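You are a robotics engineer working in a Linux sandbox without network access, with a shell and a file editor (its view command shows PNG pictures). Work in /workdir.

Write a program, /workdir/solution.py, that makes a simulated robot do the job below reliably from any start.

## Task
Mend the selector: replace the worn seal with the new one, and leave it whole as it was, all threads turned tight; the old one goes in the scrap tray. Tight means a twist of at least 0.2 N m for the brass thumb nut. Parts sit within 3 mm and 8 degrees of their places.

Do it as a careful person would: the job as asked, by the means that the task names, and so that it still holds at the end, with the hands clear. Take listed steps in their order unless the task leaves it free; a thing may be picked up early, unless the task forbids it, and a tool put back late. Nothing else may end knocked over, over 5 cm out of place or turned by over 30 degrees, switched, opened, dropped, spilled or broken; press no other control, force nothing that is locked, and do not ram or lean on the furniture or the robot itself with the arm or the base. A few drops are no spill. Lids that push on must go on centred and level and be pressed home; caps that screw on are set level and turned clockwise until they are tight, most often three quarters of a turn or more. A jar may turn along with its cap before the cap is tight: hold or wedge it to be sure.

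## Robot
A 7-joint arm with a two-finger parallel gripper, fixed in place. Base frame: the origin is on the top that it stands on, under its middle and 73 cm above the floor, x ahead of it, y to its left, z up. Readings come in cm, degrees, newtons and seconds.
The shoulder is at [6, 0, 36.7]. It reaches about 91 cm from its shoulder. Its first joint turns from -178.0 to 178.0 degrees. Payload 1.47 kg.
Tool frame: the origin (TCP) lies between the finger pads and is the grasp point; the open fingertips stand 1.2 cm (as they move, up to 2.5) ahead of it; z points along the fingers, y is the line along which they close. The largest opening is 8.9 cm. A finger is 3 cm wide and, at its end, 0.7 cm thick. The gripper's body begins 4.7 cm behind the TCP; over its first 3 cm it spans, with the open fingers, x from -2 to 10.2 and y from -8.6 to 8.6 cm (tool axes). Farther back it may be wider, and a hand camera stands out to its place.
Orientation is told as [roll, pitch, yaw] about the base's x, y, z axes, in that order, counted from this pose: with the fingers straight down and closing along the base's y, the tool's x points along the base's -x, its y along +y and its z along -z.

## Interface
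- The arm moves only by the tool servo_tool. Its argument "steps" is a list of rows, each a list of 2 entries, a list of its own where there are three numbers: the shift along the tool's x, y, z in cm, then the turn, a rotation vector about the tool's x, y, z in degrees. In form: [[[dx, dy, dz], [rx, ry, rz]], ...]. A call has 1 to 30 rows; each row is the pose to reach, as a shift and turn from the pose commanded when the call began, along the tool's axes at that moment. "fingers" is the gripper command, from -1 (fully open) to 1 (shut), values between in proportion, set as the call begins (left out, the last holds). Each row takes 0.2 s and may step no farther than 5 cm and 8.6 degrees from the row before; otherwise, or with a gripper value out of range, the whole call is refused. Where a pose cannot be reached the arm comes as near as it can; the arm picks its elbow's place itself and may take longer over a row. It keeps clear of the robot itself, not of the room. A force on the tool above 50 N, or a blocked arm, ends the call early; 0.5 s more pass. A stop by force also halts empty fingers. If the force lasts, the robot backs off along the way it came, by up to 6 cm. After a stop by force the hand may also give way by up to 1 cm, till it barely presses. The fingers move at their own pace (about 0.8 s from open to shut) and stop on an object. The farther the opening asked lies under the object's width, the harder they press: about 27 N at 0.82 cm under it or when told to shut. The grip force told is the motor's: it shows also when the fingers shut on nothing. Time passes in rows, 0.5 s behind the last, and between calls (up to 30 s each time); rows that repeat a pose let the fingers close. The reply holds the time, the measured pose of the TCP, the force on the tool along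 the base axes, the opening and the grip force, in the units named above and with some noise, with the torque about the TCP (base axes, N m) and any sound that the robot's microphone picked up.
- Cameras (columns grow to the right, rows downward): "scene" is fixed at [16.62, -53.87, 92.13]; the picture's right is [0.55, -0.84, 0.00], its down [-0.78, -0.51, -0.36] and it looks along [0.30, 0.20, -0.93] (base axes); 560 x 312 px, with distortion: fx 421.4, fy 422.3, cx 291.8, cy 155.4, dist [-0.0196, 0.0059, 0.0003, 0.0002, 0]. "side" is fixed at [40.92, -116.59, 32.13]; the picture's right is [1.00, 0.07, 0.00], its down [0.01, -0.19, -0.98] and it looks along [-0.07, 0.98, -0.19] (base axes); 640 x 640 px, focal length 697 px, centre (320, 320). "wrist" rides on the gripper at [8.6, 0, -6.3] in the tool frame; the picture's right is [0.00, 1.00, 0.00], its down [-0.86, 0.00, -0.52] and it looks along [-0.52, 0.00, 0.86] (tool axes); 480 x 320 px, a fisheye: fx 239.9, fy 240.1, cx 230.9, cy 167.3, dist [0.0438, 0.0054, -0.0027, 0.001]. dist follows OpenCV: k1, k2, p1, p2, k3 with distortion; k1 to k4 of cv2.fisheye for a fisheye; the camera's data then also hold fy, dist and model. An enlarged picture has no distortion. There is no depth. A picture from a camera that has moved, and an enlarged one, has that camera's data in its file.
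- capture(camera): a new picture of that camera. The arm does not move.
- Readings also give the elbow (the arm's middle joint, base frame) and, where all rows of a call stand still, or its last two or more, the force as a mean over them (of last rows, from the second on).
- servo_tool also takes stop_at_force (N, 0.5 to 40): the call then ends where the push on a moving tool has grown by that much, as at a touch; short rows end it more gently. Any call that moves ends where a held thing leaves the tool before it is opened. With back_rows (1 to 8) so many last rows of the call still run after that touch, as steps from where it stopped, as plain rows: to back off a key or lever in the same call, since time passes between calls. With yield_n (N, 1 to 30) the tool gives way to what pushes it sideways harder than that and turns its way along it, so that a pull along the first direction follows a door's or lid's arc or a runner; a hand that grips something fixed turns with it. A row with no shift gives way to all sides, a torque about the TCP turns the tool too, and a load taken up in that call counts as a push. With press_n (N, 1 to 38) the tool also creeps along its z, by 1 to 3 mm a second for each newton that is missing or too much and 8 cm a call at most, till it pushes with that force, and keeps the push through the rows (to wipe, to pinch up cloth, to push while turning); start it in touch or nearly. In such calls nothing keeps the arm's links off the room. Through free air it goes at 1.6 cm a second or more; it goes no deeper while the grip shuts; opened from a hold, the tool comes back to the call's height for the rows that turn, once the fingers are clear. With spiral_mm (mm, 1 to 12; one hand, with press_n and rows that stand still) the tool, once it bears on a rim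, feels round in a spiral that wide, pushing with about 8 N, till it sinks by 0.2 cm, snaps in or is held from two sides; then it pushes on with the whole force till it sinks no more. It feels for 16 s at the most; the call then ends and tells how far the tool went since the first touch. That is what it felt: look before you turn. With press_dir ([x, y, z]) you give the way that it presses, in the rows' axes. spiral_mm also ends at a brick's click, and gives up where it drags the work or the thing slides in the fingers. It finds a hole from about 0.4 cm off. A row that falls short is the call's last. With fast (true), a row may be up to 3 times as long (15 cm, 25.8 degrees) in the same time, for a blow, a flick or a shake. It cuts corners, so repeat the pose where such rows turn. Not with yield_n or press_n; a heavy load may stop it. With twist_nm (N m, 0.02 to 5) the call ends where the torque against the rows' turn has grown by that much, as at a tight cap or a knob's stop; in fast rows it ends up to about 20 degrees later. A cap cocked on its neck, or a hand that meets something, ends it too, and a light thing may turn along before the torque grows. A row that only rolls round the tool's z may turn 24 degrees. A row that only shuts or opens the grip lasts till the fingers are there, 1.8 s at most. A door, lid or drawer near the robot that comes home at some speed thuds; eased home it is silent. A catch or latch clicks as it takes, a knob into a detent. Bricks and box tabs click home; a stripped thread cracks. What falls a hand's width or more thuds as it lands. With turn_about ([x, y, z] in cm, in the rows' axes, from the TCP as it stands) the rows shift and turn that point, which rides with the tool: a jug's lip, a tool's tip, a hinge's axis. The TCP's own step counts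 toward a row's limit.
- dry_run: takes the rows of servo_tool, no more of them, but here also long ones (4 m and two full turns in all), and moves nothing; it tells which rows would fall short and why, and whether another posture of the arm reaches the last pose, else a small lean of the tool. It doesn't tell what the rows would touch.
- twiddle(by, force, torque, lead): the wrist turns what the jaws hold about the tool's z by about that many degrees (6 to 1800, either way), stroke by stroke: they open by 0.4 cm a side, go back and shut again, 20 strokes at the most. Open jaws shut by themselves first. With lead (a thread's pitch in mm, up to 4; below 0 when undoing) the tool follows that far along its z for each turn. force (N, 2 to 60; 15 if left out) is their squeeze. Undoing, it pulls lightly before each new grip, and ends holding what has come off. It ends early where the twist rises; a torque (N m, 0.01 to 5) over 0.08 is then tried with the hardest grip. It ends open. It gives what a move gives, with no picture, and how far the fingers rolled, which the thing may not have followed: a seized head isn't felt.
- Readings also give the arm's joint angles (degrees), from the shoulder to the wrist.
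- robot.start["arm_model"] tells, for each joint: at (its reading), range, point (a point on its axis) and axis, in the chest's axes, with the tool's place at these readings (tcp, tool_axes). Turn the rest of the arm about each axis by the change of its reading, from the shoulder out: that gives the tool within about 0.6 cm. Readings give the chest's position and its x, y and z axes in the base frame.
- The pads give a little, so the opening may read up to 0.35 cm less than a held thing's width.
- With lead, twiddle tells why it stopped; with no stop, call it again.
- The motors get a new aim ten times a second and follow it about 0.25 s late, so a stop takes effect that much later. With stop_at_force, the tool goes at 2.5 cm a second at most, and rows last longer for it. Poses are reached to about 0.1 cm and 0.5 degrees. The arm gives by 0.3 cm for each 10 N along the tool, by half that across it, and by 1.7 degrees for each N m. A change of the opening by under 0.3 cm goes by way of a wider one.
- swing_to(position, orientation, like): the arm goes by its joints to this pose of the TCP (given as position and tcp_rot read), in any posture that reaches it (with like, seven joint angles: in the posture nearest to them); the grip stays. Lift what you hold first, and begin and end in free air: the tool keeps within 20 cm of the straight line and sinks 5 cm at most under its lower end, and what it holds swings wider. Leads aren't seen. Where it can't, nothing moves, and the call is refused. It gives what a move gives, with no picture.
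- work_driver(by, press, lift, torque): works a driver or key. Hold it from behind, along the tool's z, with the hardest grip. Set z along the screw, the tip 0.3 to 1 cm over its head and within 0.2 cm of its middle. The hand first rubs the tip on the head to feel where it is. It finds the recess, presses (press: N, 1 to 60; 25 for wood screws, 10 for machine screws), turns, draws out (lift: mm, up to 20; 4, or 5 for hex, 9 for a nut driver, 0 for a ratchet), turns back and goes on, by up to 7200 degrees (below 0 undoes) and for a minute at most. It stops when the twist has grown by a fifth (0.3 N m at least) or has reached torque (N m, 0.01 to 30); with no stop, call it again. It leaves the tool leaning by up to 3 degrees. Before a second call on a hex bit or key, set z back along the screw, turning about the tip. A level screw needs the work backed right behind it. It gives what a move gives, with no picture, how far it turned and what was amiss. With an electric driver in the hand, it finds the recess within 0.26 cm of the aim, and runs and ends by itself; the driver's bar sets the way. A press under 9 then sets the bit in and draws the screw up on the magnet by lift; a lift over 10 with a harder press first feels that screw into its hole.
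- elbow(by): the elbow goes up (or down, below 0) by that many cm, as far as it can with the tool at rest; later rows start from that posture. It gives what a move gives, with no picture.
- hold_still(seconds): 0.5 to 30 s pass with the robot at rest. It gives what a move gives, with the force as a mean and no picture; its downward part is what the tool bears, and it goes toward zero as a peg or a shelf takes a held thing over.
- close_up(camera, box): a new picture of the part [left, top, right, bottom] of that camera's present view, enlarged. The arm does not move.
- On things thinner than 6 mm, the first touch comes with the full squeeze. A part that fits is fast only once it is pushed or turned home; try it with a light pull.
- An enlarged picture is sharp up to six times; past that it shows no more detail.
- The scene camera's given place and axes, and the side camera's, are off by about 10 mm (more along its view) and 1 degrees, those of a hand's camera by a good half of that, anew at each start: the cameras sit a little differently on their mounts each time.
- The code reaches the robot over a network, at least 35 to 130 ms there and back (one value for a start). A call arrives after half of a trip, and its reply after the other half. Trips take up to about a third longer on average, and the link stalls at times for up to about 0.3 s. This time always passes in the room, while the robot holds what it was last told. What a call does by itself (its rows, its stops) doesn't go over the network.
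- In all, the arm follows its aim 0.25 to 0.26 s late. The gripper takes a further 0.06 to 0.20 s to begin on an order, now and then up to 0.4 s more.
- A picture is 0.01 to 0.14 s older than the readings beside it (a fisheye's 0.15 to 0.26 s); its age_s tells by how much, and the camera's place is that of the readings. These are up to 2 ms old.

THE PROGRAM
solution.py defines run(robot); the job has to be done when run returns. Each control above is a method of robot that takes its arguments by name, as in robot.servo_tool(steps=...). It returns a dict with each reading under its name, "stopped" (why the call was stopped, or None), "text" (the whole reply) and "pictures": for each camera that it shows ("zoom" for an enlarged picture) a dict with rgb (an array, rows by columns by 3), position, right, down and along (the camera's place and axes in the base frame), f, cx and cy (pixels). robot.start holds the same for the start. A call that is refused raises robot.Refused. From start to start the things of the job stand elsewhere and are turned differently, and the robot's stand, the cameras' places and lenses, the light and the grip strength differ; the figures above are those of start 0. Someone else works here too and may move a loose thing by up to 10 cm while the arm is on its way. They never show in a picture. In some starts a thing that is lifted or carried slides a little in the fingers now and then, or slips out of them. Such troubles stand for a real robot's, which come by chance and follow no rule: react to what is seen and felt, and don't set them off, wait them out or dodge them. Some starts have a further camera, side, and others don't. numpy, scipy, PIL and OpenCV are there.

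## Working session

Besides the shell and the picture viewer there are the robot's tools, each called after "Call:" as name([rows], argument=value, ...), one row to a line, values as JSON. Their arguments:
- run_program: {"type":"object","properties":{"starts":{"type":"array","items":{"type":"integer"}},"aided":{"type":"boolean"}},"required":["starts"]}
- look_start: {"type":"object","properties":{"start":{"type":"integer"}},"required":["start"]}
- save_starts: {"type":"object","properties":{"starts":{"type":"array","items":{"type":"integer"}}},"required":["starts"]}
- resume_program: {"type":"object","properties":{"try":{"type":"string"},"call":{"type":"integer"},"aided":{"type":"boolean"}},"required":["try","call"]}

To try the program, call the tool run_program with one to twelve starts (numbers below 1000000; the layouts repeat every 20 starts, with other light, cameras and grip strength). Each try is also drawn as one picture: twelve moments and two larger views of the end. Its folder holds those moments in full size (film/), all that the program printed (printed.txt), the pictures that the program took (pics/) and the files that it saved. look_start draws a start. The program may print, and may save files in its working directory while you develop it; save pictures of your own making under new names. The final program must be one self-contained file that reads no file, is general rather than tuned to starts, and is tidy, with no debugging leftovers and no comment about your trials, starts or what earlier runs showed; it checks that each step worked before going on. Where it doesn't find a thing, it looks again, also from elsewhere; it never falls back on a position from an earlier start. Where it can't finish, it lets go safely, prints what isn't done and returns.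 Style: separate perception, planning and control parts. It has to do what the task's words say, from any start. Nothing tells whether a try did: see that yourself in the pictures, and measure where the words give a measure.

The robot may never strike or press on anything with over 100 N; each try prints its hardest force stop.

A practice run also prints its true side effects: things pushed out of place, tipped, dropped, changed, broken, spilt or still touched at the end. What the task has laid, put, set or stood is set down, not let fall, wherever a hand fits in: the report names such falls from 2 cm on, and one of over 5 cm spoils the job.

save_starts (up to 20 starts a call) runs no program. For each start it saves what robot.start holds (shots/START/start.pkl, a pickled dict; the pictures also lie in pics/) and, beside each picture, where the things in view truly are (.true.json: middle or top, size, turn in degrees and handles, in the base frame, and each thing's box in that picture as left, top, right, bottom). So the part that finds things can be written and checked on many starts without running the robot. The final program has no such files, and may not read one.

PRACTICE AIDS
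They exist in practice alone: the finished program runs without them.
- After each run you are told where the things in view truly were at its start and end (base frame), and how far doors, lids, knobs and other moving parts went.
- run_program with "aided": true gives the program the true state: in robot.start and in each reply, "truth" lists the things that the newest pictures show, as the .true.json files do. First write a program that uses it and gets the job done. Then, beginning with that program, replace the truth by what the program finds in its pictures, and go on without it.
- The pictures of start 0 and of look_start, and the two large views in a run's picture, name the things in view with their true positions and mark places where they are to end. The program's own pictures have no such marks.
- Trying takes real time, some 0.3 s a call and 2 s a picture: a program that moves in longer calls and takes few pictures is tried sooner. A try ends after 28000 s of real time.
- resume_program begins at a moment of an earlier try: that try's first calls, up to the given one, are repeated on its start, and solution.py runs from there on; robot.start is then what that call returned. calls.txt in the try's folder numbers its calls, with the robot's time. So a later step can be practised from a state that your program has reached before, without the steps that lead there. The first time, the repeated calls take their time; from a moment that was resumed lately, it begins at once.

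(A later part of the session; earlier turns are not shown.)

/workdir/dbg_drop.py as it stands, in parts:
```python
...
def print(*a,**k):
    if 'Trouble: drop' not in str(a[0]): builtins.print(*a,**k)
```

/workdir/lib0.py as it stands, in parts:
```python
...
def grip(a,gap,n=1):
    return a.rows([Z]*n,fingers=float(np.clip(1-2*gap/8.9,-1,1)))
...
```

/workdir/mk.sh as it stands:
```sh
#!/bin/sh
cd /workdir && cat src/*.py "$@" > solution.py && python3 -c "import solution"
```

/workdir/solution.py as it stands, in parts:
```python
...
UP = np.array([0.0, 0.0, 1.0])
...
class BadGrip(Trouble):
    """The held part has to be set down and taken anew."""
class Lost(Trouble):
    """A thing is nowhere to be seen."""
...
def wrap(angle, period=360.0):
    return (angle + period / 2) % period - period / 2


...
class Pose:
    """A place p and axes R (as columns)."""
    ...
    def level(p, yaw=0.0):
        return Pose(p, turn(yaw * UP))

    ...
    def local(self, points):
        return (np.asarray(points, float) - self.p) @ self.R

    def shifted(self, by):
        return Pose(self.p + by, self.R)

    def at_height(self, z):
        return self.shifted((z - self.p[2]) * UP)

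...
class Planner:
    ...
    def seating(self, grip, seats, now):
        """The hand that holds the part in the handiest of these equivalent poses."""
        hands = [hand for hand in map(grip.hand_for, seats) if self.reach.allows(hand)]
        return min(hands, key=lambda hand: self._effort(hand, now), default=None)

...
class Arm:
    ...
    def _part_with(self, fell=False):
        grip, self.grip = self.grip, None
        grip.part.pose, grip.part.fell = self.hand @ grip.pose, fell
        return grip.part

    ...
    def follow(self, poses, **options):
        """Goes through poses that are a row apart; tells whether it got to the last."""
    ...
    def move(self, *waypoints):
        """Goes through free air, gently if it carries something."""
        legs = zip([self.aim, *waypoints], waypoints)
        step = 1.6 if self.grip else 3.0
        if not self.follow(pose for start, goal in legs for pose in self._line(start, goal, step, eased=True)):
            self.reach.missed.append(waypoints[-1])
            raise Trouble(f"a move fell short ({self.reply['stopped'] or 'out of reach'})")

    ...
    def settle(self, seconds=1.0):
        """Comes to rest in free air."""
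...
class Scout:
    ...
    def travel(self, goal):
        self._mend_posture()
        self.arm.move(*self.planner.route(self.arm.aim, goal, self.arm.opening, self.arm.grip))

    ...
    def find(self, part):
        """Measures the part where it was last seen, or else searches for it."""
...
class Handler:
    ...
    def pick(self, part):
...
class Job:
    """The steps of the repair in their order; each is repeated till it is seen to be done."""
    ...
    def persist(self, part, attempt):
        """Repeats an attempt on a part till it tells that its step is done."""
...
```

Call:
run_program(starts=[72,73,74,75,76,77,78,79,100003,250004,517013,733014])

```text
start 72: the program ran to its end; ended at 1129 s after 687 calls; force stops 0; side effects: none; picture: runs/056_start72/film.png
truly, at the start (base frame, cm): new seal middle [16.3, -25.8, 0.6], turned -172.0 degrees; stator head middle [34.3, -25.1, 8.0], turned -45.0 degrees; brass thumb nut middle [30.2, -21.0, 8.1], turned -45.0 degrees; brass thumb nut middle [38.4, -29.2, 8.1], turned -45.0 degrees; worn seal middle [34.3, -25.1, 5.9], turned -45.0 degrees; scrap tray top [45.0, -38.9, 0.4], turned 75.0 degrees; scrap tray middle [45.0, -38.9, 1.4], turned 75.0 degrees
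truly, at the end (base frame, cm): new seal middle [34.3, -25.1, 5.9], turned -45.0 degrees; stator head middle [34.3, -25.1, 8.0], turned -45.0 degrees; brass thumb nut middle [30.2, -21.0, 8.1], turned 77.0 degrees; brass thumb nut middle [38.4, -29.2, 8.0], turned 67.0 degrees; worn seal middle [45.0, -39.0, 1.0], turned -48.0 degrees; scrap tray top [45.0, -38.9, 0.4], turned 75.0 degrees; scrap tray middle [45.0, -38.9, 1.4], turned 75.0 degrees; leaflet middle [59.4, -3.2, 13.3], turned -55.0 degrees
Trouble: the new seal is not where it was seen.
Trouble: the new seal is not held straight.

start 73: the program ran to its end; ended at 1047 s after 629 calls; force stops 0; side effects: none; picture: runs/056_start73/film.png
truly, at the start (base frame, cm): new seal middle [42.5, -39.5, 0.6], turned 74.0 degrees; stator head middle [44.9, -28.6, 8.0], turned -45.0 degrees; brass thumb nut middle [40.8, -24.5, 8.1], turned -45.0 degrees; brass thumb nut middle [49.0, -32.7, 8.1], turned -45.0 degrees; worn seal middle [44.9, -28.6, 5.9], turned -45.0 degrees; scrap tray top [53.8, -42.4, 0.4], turned 40.0 degrees; scrap tray middle [53.8, -42.4, 1.4], turned 40.0 degrees; leaflet middle [71.0, -10.9, 13.3], turned -25.0 degrees
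truly, at the end (base frame, cm): new seal middle [44.9, -28.6, 5.9], turned 135.0 degrees; stator head middle [44.9, -28.6, 8.0], turned -45.0 degrees; brass thumb nut middle [40.8, -24.5, 8.1], turned 73.0 degrees; brass thumb nut middle [49.0, -32.7, 8.1], turned -174.0 degrees; worn seal middle [54.0, -42.4, 1.0], turned -40.0 degrees; scrap tray top [53.8, -42.4, 0.4], turned 40.0 degrees; scrap tray middle [53.8, -42.4, 1.4], turned 40.0 degrees; leaflet middle [71.0, -10.9, 13.3], turned -25.0 degrees
Trouble: the fingers missed the far nut.

start 74: the program ran to its end; ended at 768 s after 445 calls; force stops 0; side effects: none; picture: runs/056_start74/film.png
truly, at the start (base frame, cm): new seal middle [33.2, -24.4, 0.6], turned 48.0 degrees; stator head middle [44.9, -28.6, 8.0], turned -45.0 degrees; brass thumb nut middle [40.8, -24.5, 8.1], turned -45.0 degrees; brass thumb nut middle [49.0, -32.7, 8.1], turned -45.0 degrees; worn seal middle [44.9, -28.6, 5.9], turned -45.0 degrees; scrap tray top [54.1, -42.0, 0.4], turned 31.0 degrees; scrap tray middle [54.1, -42.0, 1.4], turned 31.0 degrees
truly, at the end (base frame, cm): new seal middle [33.2, -24.4, 0.6], turned 48.0 degrees; stator head middle [53.8, -16.1, 1.5], turned 12.0 degrees; brass thumb nut middle [35.0, -32.9, 0.8], turned -70.0 degrees; brass thumb nut middle [40.7, -38.5, 0.8], turned -9.0 degrees; worn seal middle [44.9, -28.6, 5.9], turned -42.0 degrees; scrap tray top [54.1, -42.0, 0.4], turned 31.0 degrees; pipette tip middle [15.9, 14.5, 3.0], turned -45.0 degrees; cold module middle [9.8, 19.9, 2.1], turned -40.0 degrees; pipette tip middle [18.7, 17.3, 3.0], turned -45.0 degrees; reagent tube middle [21.6, 20.2, 3.2], turned -45.0 degrees; reagent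 tube middle [24.4, 23.0, 3.2], turned -45.0 degrees
Trouble: the stator head slipped out of the fingers.
Trouble: a move fell short (out of reach).
Trouble: a move fell short (out of reach).
Stopped: the stator head was not found. Not done: lift the stator head off; put the worn seal in the scrap tray; fit the new seal; put the stator head back; screw the near nut on; screw the far nut on; tighten both nuts; see that the worn seal is still in the tray.

start 75: the program ran to its end; ended at 1041 s after 634 calls; force stops 0; side effects: none; picture: runs/056_start75/film.png
truly, at the start (base frame, cm): new seal middle [60.6, -22.8, 0.6], turned 1.0 degrees; stator head middle [52.0, -35.7, 8.0], turned -45.0 degrees; brass thumb nut middle [47.9, -31.6, 8.1], turned -45.0 degrees; brass thumb nut middle [56.1, -39.8, 8.1], turned -45.0 degrees; worn seal middle [52.0, -35.7, 5.9], turned -45.0 degrees; scrap tray top [67.2, -43.9, 0.4], turned -141.0 degrees; pipette tip middle [25.8, 10.3, 3.0], turned -45.0 degrees; pipette tip middle [23.0, 7.4, 3.0], turned -45.0 degrees; reagent tube middle [28.6, 13.1, 3.2], turned -45.0 degrees; reagent tube middle [31.5, 15.9, 3.2], turned -45.0 degrees; filter cartridge middle [34.3, 18.7, 3.5], turned -45.0 degrees; filter cartridge middle [37.1, 21.6, 3.5], turned -45.0 degrees
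truly, at the end (base frame, cm): new seal middle [52.0, -35.7, 5.9], turned -46.0 degrees; stator head middle [51.9, -35.7, 8.0], turned -46.0 degrees; brass thumb nut middle [47.9, -31.6, 8.1], turned 70.0 degrees; brass thumb nut middle [56.1, -39.8, 8.1], turned 72.0 degrees; worn seal middle [67.3, -44.0, 1.0], turned -33.0 degrees; scrap tray top [67.2, -43.9, 0.4], turned -141.0 degrees; scrap tray middle [67.2, -43.9, 1.4], turned -141.0 degrees; leaflet middle [74.2, -12.4, 13.3], turned -44.0 degrees
Trouble: the far nut hangs on its thread.

start 76: the program ran to its end; ended at 1020 s after 605 calls; force stops 0; side effects: none; picture: runs/056_start76/film.png
truly, at the start (base frame, cm): new seal middle [42.1, -34.0, 0.6], turned 145.0 degrees; stator head middle [44.9, -28.6, 8.0], turned -45.0 degrees; brass thumb nut middle [40.8, -24.5, 8.1], turned -45.0 degrees; brass thumb nut middle [49.0, -32.7, 8.1], turned -45.0 degrees; worn seal middle [44.9, -28.6, 5.9], turned -45.0 degrees; scrap tray top [57.4, -45.2, 0.4], turned -10.0 degrees; leaflet middle [59.5, -9.9, 13.3], turned -49.0 degrees; pipette tip middle [18.7, 17.3, 3.0], turned -45.0 degrees; reagent tube middle [21.6, 20.2, 3.2], turned -45.0 degrees; reagent tube middle [24.4, 23.0, 3.2], turned -45.0 degrees; pipette tip middle [15.9, 14.5, 3.0], turned -45.0 degrees; filter cartridge middle [27.2, 25.8, 3.5], turned -45.0 degrees
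truly, at the end (base frame, cm): new seal middle [44.9, -28.6, 5.9], turned -45.0 degrees; stator head middle [44.9, -28.7, 8.0], turned -45.0 degrees; brass thumb nut middle [40.8, -24.5, 8.1], turned 75.0 degrees; brass thumb nut middle [49.0, -32.7, 8.0], turned 54.0 degrees; worn seal middle [57.5, -45.3, 1.0], turned -55.0 degrees; scrap tray top [57.5, -45.2, 0.4], turned -10.0 degrees; scrap tray middle [57.5, -45.2, 1.4], turned -10.0 degrees; leaflet middle [59.5, -9.9, 13.3], turned -49.0 degrees

start 77: the program ran to its end; ended at 1002 s after 609 calls; force stops 0; side effects: none; picture: runs/056_start77/film.png
truly, at the start (base frame, cm): new seal middle [35.6, -17.9, 0.6], turned -78.0 degrees; stator head middle [44.9, -35.7, 8.0], turned -45.0 degrees; brass thumb nut middle [40.8, -31.6, 8.1], turned -45.0 degrees; brass thumb nut middle [49.0, -39.8, 8.1], turned -45.0 degrees; worn seal middle [44.9, -35.7, 5.9], turned -45.0 degrees; scrap tray top [58.4, -47.5, 0.4], turned -51.0 degrees; leaflet middle [69.3, -18.8, 13.3], turned -27.0 degrees; reagent tube middle [24.4, 15.9, 3.2], turned -45.0 degrees; filter cartridge middle [27.2, 18.7, 3.5], turned -45.0 degrees; reagent tube middle [21.6, 13.1, 3.2], turned -45.0 degrees; filter cartridge middle [30.1, 21.6, 3.5], turned -45.0 degrees; pipette tip middle [18.7, 10.3, 3.0], turned -45.0 degrees
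truly, at the end (base frame, cm): new seal middle [44.9, -35.7, 5.9], turned -45.0 degrees; stator head middle [44.8, -35.7, 8.0], turned -45.0 degrees; brass thumb nut middle [40.8, -31.6, 8.1], turned 58.0 degrees; brass thumb nut middle [49.0, -39.8, 8.1], turned 77.0 degrees; worn seal middle [58.7, -47.5, 1.0], turned 1.0 degrees; scrap tray top [58.5, -47.5, 0.4], turned -51.0 degrees; scrap tray middle [58.5, -47.5, 1.4], turned -51.0 degrees; leaflet middle [69.3, -18.8, 13.3], turned -27.0 degrees

start 78: the program ran to its end; ended at 1181 s after 677 calls; force stops 0; side effects: none; picture: runs/056_start78/film.png
truly, at the start (base frame, cm): new seal middle [38.9, -20.0, 0.6], turned -27.0 degrees; stator head middle [41.4, -32.2, 8.0], turned -45.0 degrees; brass thumb nut middle [37.3, -28.1, 8.1], turned -45.0 degrees; brass thumb nut middle [45.5, -36.3, 8.1], turned -45.0 degrees; worn seal middle [41.4, -32.2, 5.9], turned -45.0 degrees; scrap tray top [52.2, -30.6, 0.4], turned 134.0 degrees; scrap tray middle [52.2, -30.6, 1.4], turned 134.0 degrees; leaflet middle [66.4, -20.7, 13.3], turned -43.0 degrees
truly, at the end (base frame, cm): new seal middle [41.4, -32.2, 5.9], turned -45.0 degrees; stator head middle [41.4, -32.2, 8.0], turned -46.0 degrees; brass thumb nut middle [37.3, -28.1, 8.1], turned -161.0 degrees; brass thumb nut middle [45.5, -36.3, 8.0], turned 66.0 degrees; worn seal middle [52.2, -30.8, 1.0], turned -96.0 degrees; scrap tray top [52.2, -30.6, 0.4], turned 134.0 degrees; scrap tray middle [52.2, -30.6, 1.4], turned 134.0 degrees; leaflet middle [66.4, -20.7, 13.3], turned -43.0 degrees
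Trouble: the near nut slipped out of the fingers.

start 79: the program ran to its end; ended at 970 s after 600 calls; force stops 0; side effects: none; picture: runs/056_start79/film.png
truly, at the start (base frame, cm): new seal middle [34.4, -23.8, 0.6], turned -85.0 degrees; stator head middle [48.4, -32.2, 8.0], turned -45.0 degrees; brass thumb nut middle [44.3, -28.1, 8.1], turned -45.0 degrees; brass thumb nut middle [52.5, -36.3, 8.1], turned -45.0 degrees; scrap tray top [56.5, -26.2, 0.4], turned -141.0 degrees; scrap tray middle [56.5, -26.2, 1.4], turned -141.0 degrees
truly, at the end (base frame, cm): new seal middle [48.4, -32.2, 5.9], turned -45.0 degrees; stator head middle [48.4, -32.2, 8.0], turned -45.0 degrees; brass thumb nut middle [44.3, -28.1, 8.1], turned 73.0 degrees; brass thumb nut middle [52.5, -36.3, 8.0], turned 54.0 degrees; worn seal middle [56.6, -26.2, 1.0], turned -25.0 degrees; scrap tray top [56.5, -26.2, 0.4], turned -141.0 degrees; scrap tray middle [56.5, -26.2, 1.4], turned -141.0 degrees; leaflet middle [74.1, -12.1, 13.3], turned -31.0 degrees

start 100003: the program ran to its end; ended at 1177 s after 669 calls; force stops 0; side effects: none; picture: runs/056_start100003/film.png
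truly, at the start (base frame, cm): new seal middle [32.5, -45.2, 0.6], turned 151.0 degrees; stator head middle [48.4, -39.2, 8.0], turned -45.0 degrees; brass thumb nut middle [44.3, -35.1, 8.1], turned -45.0 degrees; brass thumb nut middle [52.5, -43.3, 8.1], turned -45.0 degrees; worn seal middle [48.4, -39.2, 5.9], turned -45.0 degrees; scrap tray top [55.3, -59.5, 0.4], turned -78.0 degrees; leaflet middle [68.4, -16.3, 13.3], turned -41.0 degrees; pipette tip middle [22.3, 6.7, 3.0], turned -45.0 degrees; reagent tube middle [25.1, 9.5, 3.2], turned -45.0 degrees; pipette tip middle [19.4, 3.9, 3.0], turned -45.0 degrees; reagent tube middle [27.9, 12.4, 3.2], turned -45.0 degrees; filter cartridge middle [30.8, 15.2, 3.5], turned -45.0 degrees; filter cartridge middle [33.6, 18.0, 3.5], turned -45.0 degrees
truly, at the end (base frame, cm): new seal middle [48.5, -39.3, 5.9], turned 135.0 degrees; stator head middle [48.4, -39.3, 8.0], turned -45.0 degrees; brass thumb nut middle [44.3, -35.1, 8.1], turned 50.0 degrees; brass thumb nut middle [52.5, -43.3, 8.1], turned 76.0 degrees; worn seal middle [55.0, -59.3, 1.0], turned -38.0 degrees; scrap tray top [55.3, -59.5, 0.4], turned -78.0 degrees; scrap tray middle [55.3, -59.5, 1.4], turned -78.0 degrees; leaflet middle [68.4, -16.3, 13.3], turned -41.0 degrees

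start 250004: the program ran to its end; ended at 1481 s after 820 calls; force stops 0; side effects: none; picture: runs/056_start250004/film.png
truly, at the start (base frame, cm): new seal middle [47.7, -28.4, 0.6], turned -164.0 degrees; stator head middle [44.9, -35.7, 8.0], turned -45.0 degrees; brass thumb nut middle [40.8, -31.6, 8.1], turned -45.0 degrees; brass thumb nut middle [49.0, -39.8, 8.1], turned -45.0 degrees; scrap tray top [55.8, -47.8, 0.4], turned 47.0 degrees; leaflet middle [55.3, -11.0, 13.3], turned -36.0 degrees; reagent tube middle [24.4, 15.9, 3.2], turned -45.0 degrees; filter cartridge middle [27.2, 18.7, 3.5], turned -45.0 degrees; reagent tube middle [21.6, 13.1, 3.2], turned -45.0 degrees; pipette tip middle [18.7, 10.3, 3.0], turned -45.0 degrees; filter cartridge middle [30.1, 21.6, 3.5], turned -45.0 degrees; pipette tip middle [15.9, 7.4, 3.0], turned -45.0 degrees
truly, at the end (base frame, cm): new seal middle [44.9, -35.7, 5.9], turned -45.0 degrees; stator head middle [44.9, -35.8, 8.0], turned -45.0 degrees; brass thumb nut middle [40.8, -31.6, 8.1], turned 57.0 degrees; brass thumb nut middle [49.0, -39.8, 8.1], turned 67.0 degrees; worn seal middle [55.9, -48.1, 1.0], turned -46.0 degrees; scrap tray top [55.8, -47.8, 0.4], turned 47.0 degrees; scrap tray middle [55.8, -47.8, 1.4], turned 47.0 degrees; leaflet middle [55.3, -11.0, 13.3], turned -36.0 degrees
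Trouble: the stator head slipped out of the fingers.
Trouble: the stator head slipped out of the fingers.
Trouble: the far nut slipped out of the fingers.
Trouble: the far nut is not held straight.

start 517013: the program ran to its end; ended at 1095 s after 666 calls; force stops 0; side effects: none; picture: runs/056_start517013/film.png
truly, at the start (base frame, cm): new seal middle [42.5, -39.5, 0.6], turned 74.0 degrees; stator head middle [44.9, -28.6, 8.0], turned -45.0 degrees; brass thumb nut middle [40.8, -24.5, 8.1], turned -45.0 degrees; brass thumb nut middle [49.0, -32.7, 8.1], turned -45.0 degrees; worn seal middle [44.9, -28.6, 5.9], turned -45.0 degrees; scrap tray top [53.8, -42.4, 0.4], turned 40.0 degrees; leaflet middle [71.0, -10.9, 13.3], turned -25.0 degrees; reagent tube middle [24.4, 23.0, 3.2], turned -45.0 degrees; filter cartridge middle [27.2, 25.8, 3.5], turned -45.0 degrees; reagent tube middle [21.6, 20.2, 3.2], turned -45.0 degrees; pipette tip middle [18.7, 17.3, 3.0], turned -45.0 degrees; filter cartridge middle [30.1, 28.6, 3.5], turned -45.0 degrees; pipette tip middle [15.9, 14.5, 3.0], turned -45.0 degrees
truly, at the end (base frame, cm): new seal middle [44.9, -28.6, 5.9], turned 134.0 degrees; stator head middle [44.9, -28.7, 8.0], turned -45.0 degrees; brass thumb nut middle [40.8, -24.5, 8.1], turned 96.0 degrees; brass thumb nut middle [49.0, -32.7, 8.0], turned 85.0 degrees; worn seal middle [53.7, -42.4, 1.0], turned -41.0 degrees; scrap tray top [53.9, -42.5, 0.4], turned 40.0 degrees; scrap tray middle [53.9, -42.5, 1.4], turned 40.0 degrees; leaflet middle [71.0, -10.9, 13.3], turned -25.0 degrees
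Trouble: the stator head did not go into its seat.
Trouble: the stator head slipped out of the fingers.

start 733014: the program ran to its end; ended at 1035 s after 629 calls; force stops 0; side effects: none; picture: runs/056_start733014/film.png
truly, at the start (base frame, cm): new seal middle [33.2, -24.4, 0.6], turned 48.0 degrees; stator head middle [44.9, -28.6, 8.0], turned -45.0 degrees; brass thumb nut middle [40.8, -24.5, 8.1], turned -45.0 degrees; brass thumb nut middle [49.0, -32.7, 8.1], turned -45.0 degrees; worn seal middle [44.9, -28.6, 5.9], turned -45.0 degrees; scrap tray top [54.1, -42.0, 0.4], turned 31.0 degrees
truly, at the end (base frame, cm): new seal middle [44.9, -28.7, 5.9], turned -45.0 degrees; stator head middle [44.9, -28.7, 8.0], turned -45.0 degrees; brass thumb nut middle [40.8, -24.5, 8.1], turned 78.0 degrees; brass thumb nut middle [49.0, -32.7, 8.0], turned 134.0 degrees; worn seal middle [54.4, -42.1, 1.0], turned -40.0 degrees; scrap tray top [54.1, -42.0, 0.4], turned 31.0 degrees; scrap tray middle [54.1, -42.0, 1.4], turned 31.0 degrees; leaflet middle [73.0, -11.5, 13.3], turned -40.0 degrees
Trouble: the far nut hangs on its thread.
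Trouble: the far nut is not where it was seen.
```

View /workdir/runs/056_start74/film.png

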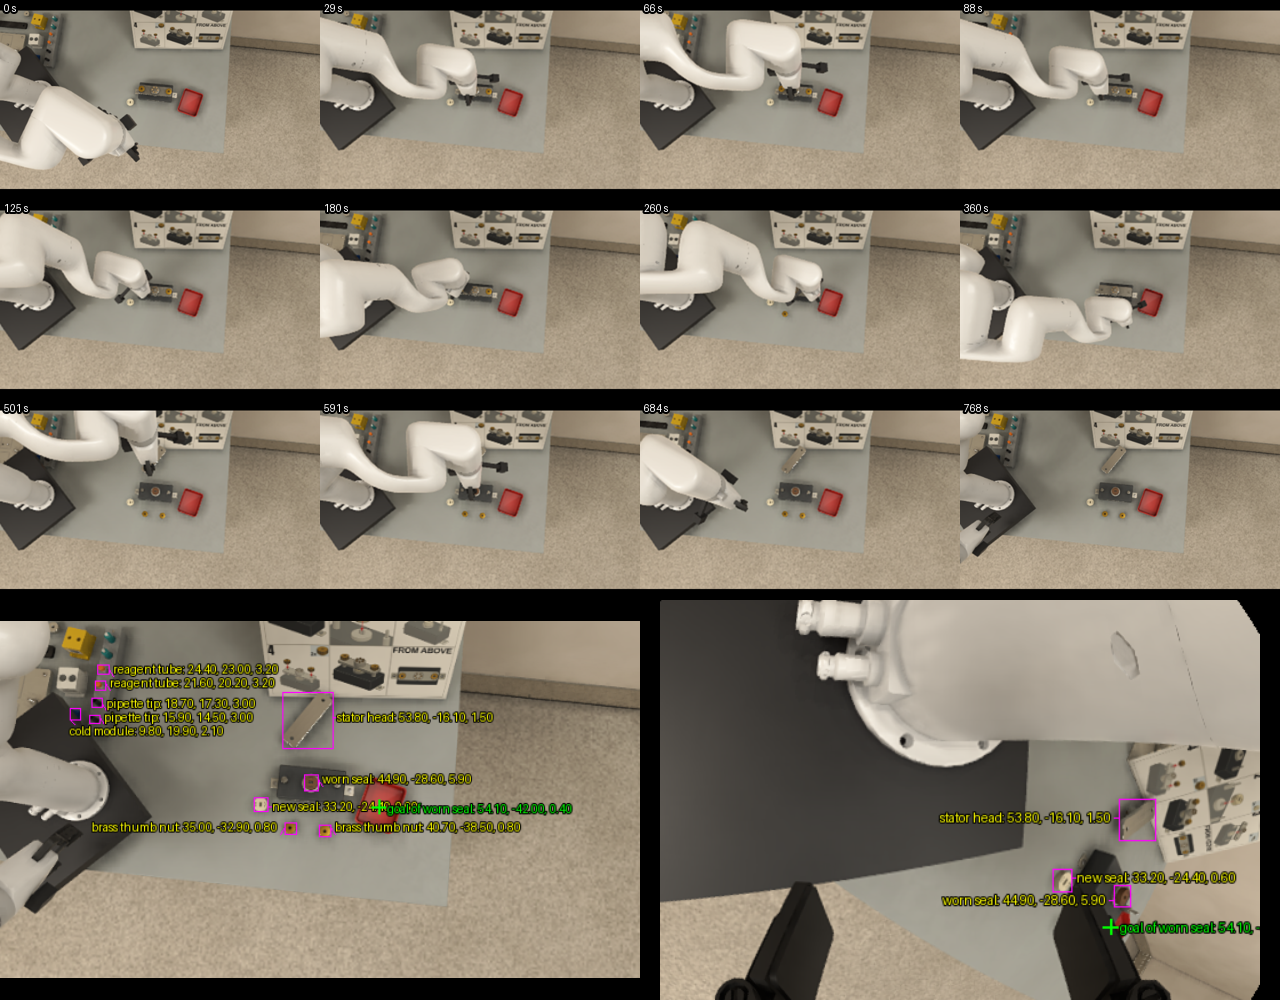

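```bash
cd /workdir; ls runs/056_start74/pics | grep png | tr '\n' ' ' | cut -c500-; cat mont.py; cat dev.py
```

```text
om.png 284_zoom.png 289_zoom.png 291_zoom.png 300_zoom.png 301_wrist.png 304_zoom.png 307_zoom.png 313_wrist.png 316_wrist.png 319_wrist.png 323_zoom.png 326_zoom.png 329_zoom.png 332_zoom.png 335_zoom.png 341_zoom.png 342_wrist.png 345_zoom.png 351_zoom.png 357_zoom.png 360_zoom.png 365_wrist.png 369_wrist.png 372_wrist.png 375_zoom.png 378_zoom.png 381_zoom.png 384_zoom.png 390_zoom.png 391_wrist.png 394_zoom.png 399_wrist.png 403_wrist.png 406_wrist.png 410_zoom.png 413_zoom.png 416_zoom.png 420_zoom.png 424_zoom.png 427_zoom.png 430_zoom.png 432_scene.png 433_side.png 436_zoom.png 439_zoom.png 442_zoom.png 445_zoom.png 448_zoom.png 454_wrist.png 457_wrist.png 460_wrist.png 465_wrist.png 468_wrist.png 471_wrist.png 476_zoom.png 481_wrist.png 484_wrist.png 487_wrist.png 490_zoom.png 495_zoom.png 
import sys,glob,cv2,numpy as np
def montage(files,out,cols=3,size=(640,480),label=True):
    ims=[]
    for f in files:
        im=cv2.imread(f) if isinstance(f,str) else f
        s=min(size[0]/im.shape[1],size[1]/im.shape[0])
        im=cv2.resize(im,None,fx=s,fy=s,interpolation=cv2.INTER_CUBIC if s>1 else cv2.INTER_AREA)
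        c=np.zeros((size[1],size[0],3),np.uint8); c[:im.shape[0],:im.shape[1]]=im[:size[1],:size[0]]
        if isinstance(f,str) and label: cv2.putText(c,'/'.join(f.split('/')[-3:]).replace('pics/',''),(4,14),0,.45,(0,255,255),1)
        ims.append(c)
    while len(ims)%cols: ims.append(np.zeros_like(ims[0]))
    cv2.imwrite(out,np.vstack([np.hstack(ims[i:i+cols]) for i in range(0,len(ims),cols)]))
if __name__=='__main__':
    montage(sys.argv[5:],sys.argv[1],int(sys.argv[2]),(int(sys.argv[3]),int(sys.argv[4])))
import glob,json,pickle,os,sys
import numpy as np
np.set_printoptions(precision=3,suppress=True,linewidth=200)
def source(): return ''.join(open(f).read() for f in sorted(glob.glob('/workdir/src/*.py')))
open('/tmp/all.py','w').write(source())
exec(compile(source(),'/tmp/all.py','exec'),globals())
from mont import montage
def load(png):
    d=json.load(open(png[:-4]+'.json')); d['rgb']=cv2.imread(png)[...,::-1]; return d
def truth0(s):
    T={}
    for f in glob.glob(f'/workdir/shots/{s}/pics/*.true.json'):
        for x in json.load(open(f))['things']: T[x['name']]=x
    return T
def true_valve(s):
    v=truth0(s%20)['stator head']; P=Pose.level([0,0,0],v['yaw']); q=P.local(v['centre']); q=np.round(q*2)/2; q[2]=0
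    return Pose.level(P.apply(q),v['yaw'])
def state(run):
    m,tint,v=pickle.load(open(f'/workdir/runs/{run}/state.pkl','rb')); return Pose(*m),tint,v and Pose(*v)
def view(run,n,st=None):
    m,tint,v=state(st or run); f=glob.glob(f'/workdir/runs/{run}/pics/{n:03d}_*.png')[0]; return WristView(load(f),Pose(*pickle.load(open(f'/workdir/runs/{run}/hands.pkl','rb'))[tuple(json.load(open(f[:-4]+'.json'))['position'])]),m,tint)
def draw(v,*sets):
    im=np.clip(v.smooth,0,255).astype(np.uint8)[...,::-1].copy()
    for P,c in zip(sets,((0,0,255),(0,255,0),(255,0,0))):
        if P is not None:
            for p in P: cv2.circle(im,(int(round(p[0])),int(round(p[1]))),1,c,-1)
    return im
def pics(run):
    """call number -> picture number for capture/close_up calls"""
    calls=[l.split() for l in open(f'/workdir/runs/{run}/calls.txt')]
    n=[int(c[0].rstrip(':.')) for c in calls if len(c)>1 and any(k in ' '.join(c) for k in('capture','close_up'))]
    p=[int(os.path.basename(f)[:3]) for f in sorted(glob.glob(f'/workdir/runs/{run}/pics/*.png')) if not os.path.basename(f).startswith('000')]
    return dict(zip(n,p))
def last_pics(run,call,k=2):
    P=pics(run); return [P[c] for c in sorted(P) if c<=call][-k:]
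```

```bash
cd /workdir && cp solution.py v/good_cc6cfa59.py && cp -r src v/src_cc6cfa59; grep -h "parking" runs/054_*/log.txt | sed -n '1,3p' | cut -c1-200; grep -h -m1 "_examine \[stator head:P(\[[^]]* -\?0\.[0-9]* *\]" runs/054_*/log.txt | cut -c20-90
cat > dbg_sd.py <<'EOF'

def _truth(name):
    U=_S.capture(camera='scene').get('truth',[]); U=U['things'] if isinstance(U,dict) else U
    V=_S.capture(camera='wrist').get('truth',[]); V=V['things'] if isinstance(V,dict) else V
    for x in U+V:
        if x['name']==name: return '%s y%d t%d'%(np.round(_J.world.valve.local(x['centre']),1).tolist(),wrap(x['yaw']-_J.world.valve.yaw),x['tilt'])
_off=Job.take_off_stator
def _stress(s):
    rng=np.random.default_rng(int(abs(s.arm.robot.start['position'][0])*100)); st=s.stator; cross=CROSS if CROSS is not None else rng.integers(2)
    for k in range(DROPS):
        def take():
            s.scout.find(st); s.handler.pick(st)
            if s.arm.grip.slant>6: raise BadGrip('slant')
            return True
        s.persist(st,take)
        y=rng.uniform(*SPAN)+3*cross*rng.random(); side=rng.choice([-1,1]); way=rng.choice([-1,1]); v=s.world.valve
        seats=[v@Pose.level([rng.normal(0,1),side*y,9.6],90*cross+a+rng.normal(0,6)) for a in (0,180)]
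        s.scout.travel(s.handler.planner.seating(s.arm.grip,seats,s.arm.aim))
        s.arm._part_with(fell=True); a=s.arm.aim
        s.arm.follow([a.shifted(v.R[:,1]*way*1.6*i+0.4*i*UP) for i in (1,2,3)],fingers=-0.5)
        s.arm.move(s.arm.aim.at_height(25)); s.arm.settle()
        print('X' if cross else 'P','%.1f'%(side*y),_truth('stator head'))
    _off(s); raise Lost('end of test')
Job.take_off_stator=_stress
_steps=Job.steps
Job.steps=lambda s:_steps(s)[:5]
DROPS,SPAN,CROSS=10,(0.5,6),None
EOF
./mk.sh dbg_log.py dbg_sd.py
```

```text
133  211.3 parking [Grip P([-5.806  0.007 12.298] yaw 151.8 tilt 179.9)] -> P([-11.98   -7.996   2.883] yaw -0.0 tilt 179.8) spin 2 cpu 1.3
225  367.8 parking [Grip P([ 5.81  0.02 12.29] yaw 150.6 tilt 180.0)] -> P([  3.99  -10.006   2.885] yaw 30.0 tilt 179.9) spin 33 cpu 1.3
256  415.0 parking [Grip P([ 0.008 -0.019 12.435] yaw 6.1 tilt 179.9)] -> P([-20.004  -3.994   3.433] yaw 60.0 tilt 179.8) spin 56 cpu 0.7
 [stator head:P([-20.023  -4.041   0.059] yaw 53.9 tilt 0.0) [46.979  2
 [stator head:P([  6.019 -15.971   0.041] yaw -2.4 tilt 0.0) [ 34.31  -
 [stator head:P([ -5.955 -14.01    0.031] yaw -7.0 tilt 0.0) [ -2.507 -
 [stator head:P([-17.981  -4.047   0.031] yaw -31.9 tilt 0.0) [ 25.789 
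 [stator head:P([  2.006 -16.02    0.048] yaw -8.9 tilt 0.0) [ 34.985 -
 [stator head:P([-17.976  -7.922   0.069] yaw -14.8 tilt 0.0) [28.593 3
 [stator head:P([-2.022 10.016 -0.001] yaw -3.3 tilt 0.0) [ 39.987 -16.
 [stator head:P([-17.907   2.034   0.03 ] yaw 53.2 tilt 0.0) [ 40.772 -
 [stator head:P([-15.988  -5.962  -0.008] yaw -68.5 tilt 0.0) [ 29.398 
 [stator head:P([0.016 9.925 0.06 ] yaw -1.9 tilt 0.0) [ 51.916 -28.681
 [stator head:P([-18.051   5.924   0.032] yaw 22.5 tilt 0.0) [ 39.918 -
```

Call:
run_program(starts=[49,42,55,60,66,67,63,77], aided=true)

```text
start 49: the program ran to its end; ended at 1037 s after 657 calls; force stops 0; side effects: none; picture: runs/057_start49/film.png
truly, at the start (base frame, cm): new seal middle [35.2, -48.0, 0.6], turned 88.0 degrees; stator head middle [41.4, -32.2, 8.0], turned -45.0 degrees; brass thumb nut middle [37.3, -28.1, 8.1], turned -45.0 degrees; brass thumb nut middle [45.5, -36.3, 8.1], turned -45.0 degrees; worn seal middle [41.4, -32.2, 5.9], turned -45.0 degrees; scrap tray top [61.1, -46.9, 0.4], turned -47.0 degrees
truly, at the end (base frame, cm): new seal middle [35.0, -49.5, 0.6], turned 97.0 degrees; stator head middle [52.9, -26.4, 1.9], turned 95.0 degrees; brass thumb nut middle [28.3, -35.1, 0.8], turned -65.0 degrees; brass thumb nut middle [44.3, -46.3, 0.8], turned -33.0 degrees; worn seal middle [41.3, -32.2, 5.9], turned -46.0 degrees; scrap tray top [61.1, -46.9, 0.4], turned -47.0 degrees; scrap tray middle [61.1, -46.9, 1.4], turned -47.0 degrees
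X 1.9 [3.3, 9.1, 4.1] y-65 t21
Trouble: slant.
X 3.8 [-1.8, 9.8, 3.8] y43 t21
Trouble: slant.
X -5.8 [0.2, -11.6, 2.2] y138 t23
X -2.1 [-2.0, -7.8, 4.7] y-94 t28
X -6.4 [-3.4, -8.3, 4.2] y-90 t23
X -5.3 [1.3, -8.1, 4.3] y-120 t23
X -3.0 [0.8, -7.7, 4.8] y-82 t29
X -2.0 [3.3, -11.5, 1.5] y74 t0
X 3.9 [4.1, 12.2, 1.9] y139 t97
Stopped: the stator head was not found. Not done: lift the stator head off.

start 42: the program ran to its end; ended at 932 s after 596 calls; force stops 0; side effects: none; picture: runs/057_start42/film.png
truly, at the start (base frame, cm): new seal middle [39.9, -16.3, 0.6], turned -136.0 degrees; stator head middle [41.4, -32.2, 8.0], turned -45.0 degrees; brass thumb nut middle [37.3, -28.1, 8.1], turned -45.0 degrees; brass thumb nut middle [45.5, -36.3, 8.1], turned -45.0 degrees; scrap tray top [57.5, -37.2, 0.4], turned -48.0 degrees; leaflet middle [65.7, -17.1, 13.3], turned -47.0 degrees; filter cartridge middle [23.7, 22.3, 3.5], turned -45.0 degrees; reagent tube middle [20.9, 19.4, 3.2], turned -45.0 degrees; filter cartridge middle [26.5, 25.1, 3.5], turned -45.0 degrees; reagent tube middle [18.0, 16.6, 3.2], turned -45.0 degrees
truly, at the end (base frame, cm): new seal middle [39.9, -16.3, 0.6], turned -136.0 degrees; stator head middle [34.5, -47.9, 1.5], turned -45.0 degrees; brass thumb nut middle [28.6, -34.0, 0.8], turned -58.0 degrees; brass thumb nut middle [45.6, -54.3, 0.8], turned -60.0 degrees; worn seal middle [41.4, -32.2, 5.9], turned -45.0 degrees; scrap tray top [57.5, -37.2, 0.4], turned -48.0 degrees; scrap tray middle [57.5, -37.2, 1.4], turned -48.0 degrees; leaflet middle [65.7, -17.1, 13.3], turned -47.0 degrees
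X 5.8 [-0.7, 9.4, 1.5] y-22 t0
X -2.0 [-2.5, -8.3, 4.2] y-80 t22
X 5.5 [-1.5, 9.1, 4.1] y-77 t21
X -4.1 [8.1, -11.7, 1.5] y-127 t0
X -5.2 [1.6, -9.1, 4.1] y-91 t22
X 2.6 [1.0, 10.5, 3.7] y-55 t19
X -6.4 [-1.1, -8.3, 4.2] y126 t23
X 4.7 [-3.0, 8.9, 4.1] y91 t22
X -5.8 [3.3, -9.1, 4.1] y81 t21
X -6.1 [-2.3, -7.2, 4.8] y69 t29
Stopped: end of test. Not done: lift the stator head off.

start 55: the program ran to its end; ended at 636 s after 369 calls; force stops 0; side effects: none; picture: runs/057_start55/film.png
truly, at the start (base frame, cm): new seal middle [60.6, -22.8, 0.6], turned 1.0 degrees; stator head middle [52.0, -35.7, 8.0], turned -45.0 degrees; brass thumb nut middle [47.9, -31.6, 8.1], turned -45.0 degrees; brass thumb nut middle [56.1, -39.8, 8.1], turned -45.0 degrees; worn seal middle [52.0, -35.7, 5.9], turned -45.0 degrees; scrap tray top [67.2, -43.9, 0.4], turned -141.0 degrees; leaflet middle [74.2, -12.4, 13.3], turned -44.0 degrees; pipette tip middle [25.8, 10.3, 3.0], turned -45.0 degrees; reagent tube middle [28.6, 13.1, 3.2], turned -45.0 degrees; reagent tube middle [31.5, 15.9, 3.2], turned -45.0 degrees; pipette tip middle [23.0, 7.4, 3.0], turned -45.0 degrees; filter cartridge middle [34.3, 18.7, 3.5], turned -45.0 degrees; filter cartridge middle [37.1, 21.6, 3.5], turned -45.0 degrees; filter module middle [23.8, 19.7, 2.1], turned -42.0 degrees
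truly, at the end (base frame, cm): new seal middle [62.5, -16.8, 0.6], turned 56.0 degrees; stator head middle [63.6, -28.1, 2.0], turned -73.0 degrees; brass thumb nut middle [37.7, -32.9, 0.8], turned -39.0 degrees; brass thumb nut middle [49.2, -47.0, 0.8], turned -7.0 degrees; worn seal middle [52.0, -35.7, 5.9], turned -45.0 degrees; scrap tray top [67.2, -43.9, 0.4], turned -141.0 degrees; scrap tray middle [67.2, -43.9, 1.4], turned -141.0 degrees
P 5.2 [2.8, 13.6, 2.0] y-28 t90
Stopped: the stator head was not found. Not done: lift the stator head off.

start 60: the program ran to its end; ended at 543 s after 340 calls; force stops 0; side effects: none; picture: runs/057_start60/film.png
truly, at the start (base frame, cm): new seal middle [27.9, -24.9, 0.6], turned 105.0 degrees; stator head middle [44.9, -35.7, 8.0], turned -45.0 degrees; brass thumb nut middle [40.8, -31.6, 8.1], turned -45.0 degrees; brass thumb nut middle [49.0, -39.8, 8.1], turned -45.0 degrees; worn seal middle [44.9, -35.7, 5.9], turned -45.0 degrees; scrap tray top [53.5, -49.3, 0.4], turned -7.0 degrees
truly, at the end (base frame, cm): new seal middle [27.9, -24.9, 0.6], turned 105.0 degrees; stator head middle [36.7, -41.9, 1.5], turned -29.0 degrees; brass thumb nut middle [30.8, -32.9, 0.8], turned -33.0 degrees; brass thumb nut middle [42.1, -47.0, 0.8], turned -2.0 degrees; worn seal middle [44.9, -35.7, 5.9], turned -45.0 degrees; scrap tray top [53.5, -49.3, 0.4], turned -7.0 degrees; scrap tray middle [53.5, -49.3, 1.4], turned -7.0 degrees; leaflet middle [64.4, -20.2, 13.3], turned -55.0 degrees
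P -4.8 [-1.5, -10.2, 1.5] y15 t180
Stopped: the stator head was not found. Not done: lift the stator head off.

start 66: the program ran to its end; ended at 1155 s after 747 calls; force stops 0; side effects: none; picture: runs/057_start66/film.png
truly, at the start (base frame, cm): new seal middle [24.9, -21.8, 0.6], turned 58.0 degrees; stator head middle [41.4, -25.1, 8.0], turned -45.0 degrees; brass thumb nut middle [37.3, -21.0, 8.1], turned -45.0 degrees; brass thumb nut middle [45.5, -29.2, 8.1], turned -45.0 degrees; worn seal middle [41.4, -25.1, 5.9], turned -45.0 degrees; scrap tray top [58.7, -36.2, 0.4], turned -55.0 degrees; leaflet middle [56.7, -8.3, 13.3], turned -48.0 degrees; scrap tray middle [58.7, -36.2, 1.4], turned -55.0 degrees
truly, at the end (base frame, cm): new seal middle [24.9, -21.8, 0.6], turned 58.0 degrees; stator head middle [38.5, -44.9, 1.5], turned 138.0 degrees; brass thumb nut middle [29.8, -27.6, 0.8], turned -71.0 degrees; brass thumb nut middle [44.2, -39.3, 0.8], turned -40.0 degrees; worn seal middle [41.4, -25.1, 5.9], turned -46.0 degrees; scrap tray top [58.7, -36.2, 0.4], turned -55.0 degrees; scrap tray middle [58.7, -36.2, 1.4], turned -55.0 degrees; leaflet middle [58.9, -6.1, 13.3], turned -47.0 degrees
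X -4.1 [2.4, -8.5, 4.2] y-115 t22
X 2.6 [-4.4, 8.4, 4.2] y-87 t23
Trouble: slant.
X 3.1 [3.2, 9.0, 4.1] y88 t21
Trouble: a move fell short (out of reach).
Trouble: a move fell short (out of reach).
Trouble: slant.
X -1.6 [-0.6, 0.2, 8.0] y-80 t0
X 3.2 [1.6, 9.5, 4.0] y-98 t20
Trouble: slant.
X 6.4 [0.9, 10.3, 1.5] y150 t0
Trouble: the stator head is not where it was seen.
X -2.0 [-1.2, -12.0, 1.5] y-106 t0
X -5.3 [3.2, -9.6, 3.9] y-122 t20
X -6.2 [-0.2, -8.2, 4.2] y55 t23
X 7.6 [-3.0, 8.8, 4.1] y96 t22
Stopped: end of test. Not done: lift the stator head off.

start 67: the program ran to its end; ended at 669 s after 404 calls; force stops 0; side effects: none; picture: runs/057_start67/film.png
truly, at the start (base frame, cm): new seal middle [27.3, -27.9, 0.6], turned -76.0 degrees; stator head middle [52.0, -35.7, 8.0], turned -45.0 degrees; brass thumb nut middle [47.9, -31.6, 8.1], turned -45.0 degrees; brass thumb nut middle [56.1, -39.8, 8.1], turned -45.0 degrees; scrap tray top [65.1, -56.7, 0.4], turned -62.0 degrees; leaflet middle [73.1, -22.2, 13.3], turned -34.0 degrees
truly, at the end (base frame, cm): new seal middle [27.3, -27.9, 0.6], turned -76.0 degrees; stator head middle [59.9, -28.8, 1.9], turned -54.0 degrees; brass thumb nut middle [37.8, -32.9, 0.8], turned -40.0 degrees; brass thumb nut middle [50.8, -45.3, 0.8], turned 24.0 degrees; worn seal middle [52.0, -35.7, 5.9], turned -45.0 degrees; scrap tray top [65.1, -56.7, 0.4], turned -62.0 degrees; leaflet middle [73.1, -22.2, 13.3], turned -34.0 degrees; scrap tray middle [65.1, -56.7, 1.4], turned -62.0 degrees
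Trouble: the far nut slipped out of the fingers.
P 2.8 [0.7, 10.5, 1.9] y-8 t97
Stopped: the stator head was not found. Not done: lift the stator head off.

start 63: the program ran to its end; ended at 794 s after 470 calls; force stops 0; side effects: none; picture: runs/057_start63/film.png
truly, at the start (base frame, cm): new seal middle [32.5, -45.2, 0.6], turned 151.0 degrees; stator head middle [48.4, -39.2, 8.0], turned -45.0 degrees; brass thumb nut middle [44.3, -35.1, 8.1], turned -45.0 degrees; brass thumb nut middle [52.5, -43.3, 8.1], turned -45.0 degrees; worn seal middle [48.4, -39.2, 5.9], turned -45.0 degrees; scrap tray top [55.3, -59.5, 0.4], turned -78.0 degrees; leaflet middle [68.4, -16.3, 13.3], turned -41.0 degrees; reagent tube middle [27.9, 12.4, 3.2], turned -45.0 degrees; reagent tube middle [25.1, 9.5, 3.2], turned -45.0 degrees; pipette tip middle [22.3, 6.7, 3.0], turned -45.0 degrees; filter cartridge middle [30.8, 15.2, 3.5], turned -45.0 degrees; pipette tip middle [19.4, 3.9, 3.0], turned -45.0 degrees; filter cartridge middle [33.6, 18.0, 3.5], turned -45.0 degrees; filter module middle [20.2, 16.1, 2.1], turned -42.0 degrees; tip module middle [26.9, 23.3, 2.1], turned -52.0 degrees; cold module middle [13.3, 9.3, 2.1], turned -40.0 degrees
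truly, at the end (base frame, cm): new seal middle [32.5, -45.2, 0.6], turned 151.0 degrees; stator head middle [39.8, -47.2, 1.9], turned -50.0 degrees; brass thumb nut middle [34.3, -36.6, 0.8], turned -35.0 degrees; brass thumb nut middle [46.0, -50.3, 0.8], turned 0.0 degrees; worn seal middle [48.4, -39.3, 5.9], turned -45.0 degrees; scrap tray top [55.3, -59.5, 0.4], turned -78.0 degrees; scrap tray middle [55.3, -59.5, 1.4], turned -78.0 degrees
P -2.5 [7.3, -16.5, 1.5] y15 t0
P -5.1 [-0.5, -11.7, 1.9] y-5 t97
Stopped: the stator head was not found. Not done: lift the stator head off.

start 77: the program ran to its end; ended at 763 s after 490 calls; force stops 0; side effects: none; picture: runs/057_start77/film.png
truly, at the start (base frame, cm): new seal middle [35.6, -17.9, 0.6], turned -78.0 degrees; stator head middle [44.9, -35.7, 8.0], turned -45.0 degrees; brass thumb nut middle [40.8, -31.6, 8.1], turned -45.0 degrees; brass thumb nut middle [49.0, -39.8, 8.1], turned -45.0 degrees; worn seal middle [44.9, -35.7, 5.9], turned -45.0 degrees; scrap tray top [58.4, -47.5, 0.4], turned -51.0 degrees; leaflet middle [69.3, -18.8, 13.3], turned -27.0 degrees; reagent tube middle [24.4, 15.9, 3.2], turned -45.0 degrees; filter cartridge middle [27.2, 18.7, 3.5], turned -45.0 degrees; reagent tube middle [21.6, 13.1, 3.2], turned -45.0 degrees; filter cartridge middle [30.1, 21.6, 3.5], turned -45.0 degrees; pipette tip middle [18.7, 10.3, 3.0], turned -45.0 degrees
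truly, at the end (base frame, cm): new seal middle [35.6, -17.9, 0.6], turned -78.0 degrees; stator head middle [58.7, -19.4, 1.5], turned -37.0 degrees; brass thumb nut middle [30.9, -32.9, 0.8], turned -35.0 degrees; brass thumb nut middle [40.1, -51.6, 0.8], turned -27.0 degrees; worn seal middle [44.9, -35.7, 5.9], turned -46.0 degrees; scrap tray top [58.4, -47.5, 0.4], turned -51.0 degrees; leaflet middle [73.3, -13.9, 13.3], turned -38.0 degrees; scrap tray middle [58.4, -47.5, 1.4], turned -51.0 degrees
P 2.5 [1.2, 8.4, 1.5] y8 t0
P -0.7 [3.5, -8.6, 1.5] y11 t0
P 3.3 [-1.8, 21.3, 1.5] y7 t0
Trouble: there is no room to grasp the stator head.
Trouble: there is no room to grasp the stator head.
Trouble: there is no room to grasp the stator head.
Trouble: there is no room to grasp the stator head.
Trouble: there is no room to grasp the stator head.
Trouble: there is no room to grasp the stator head.
Trouble: there is no room to grasp the stator head.
Trouble: there is no room to grasp the stator head.
Trouble: there is no room to grasp the stator head.
Trouble: there is no room to grasp the stator head.
Trouble: there is no room to grasp the stator head.
Trouble: there is no room to grasp the stator head.
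Trouble: there is no room to grasp the stator head.
Trouble: there is no room to grasp the stator head.
Trouble: there is no room to grasp the stator head.
Stopped: 15 tries failed. Not done: lift the stator head off.
```

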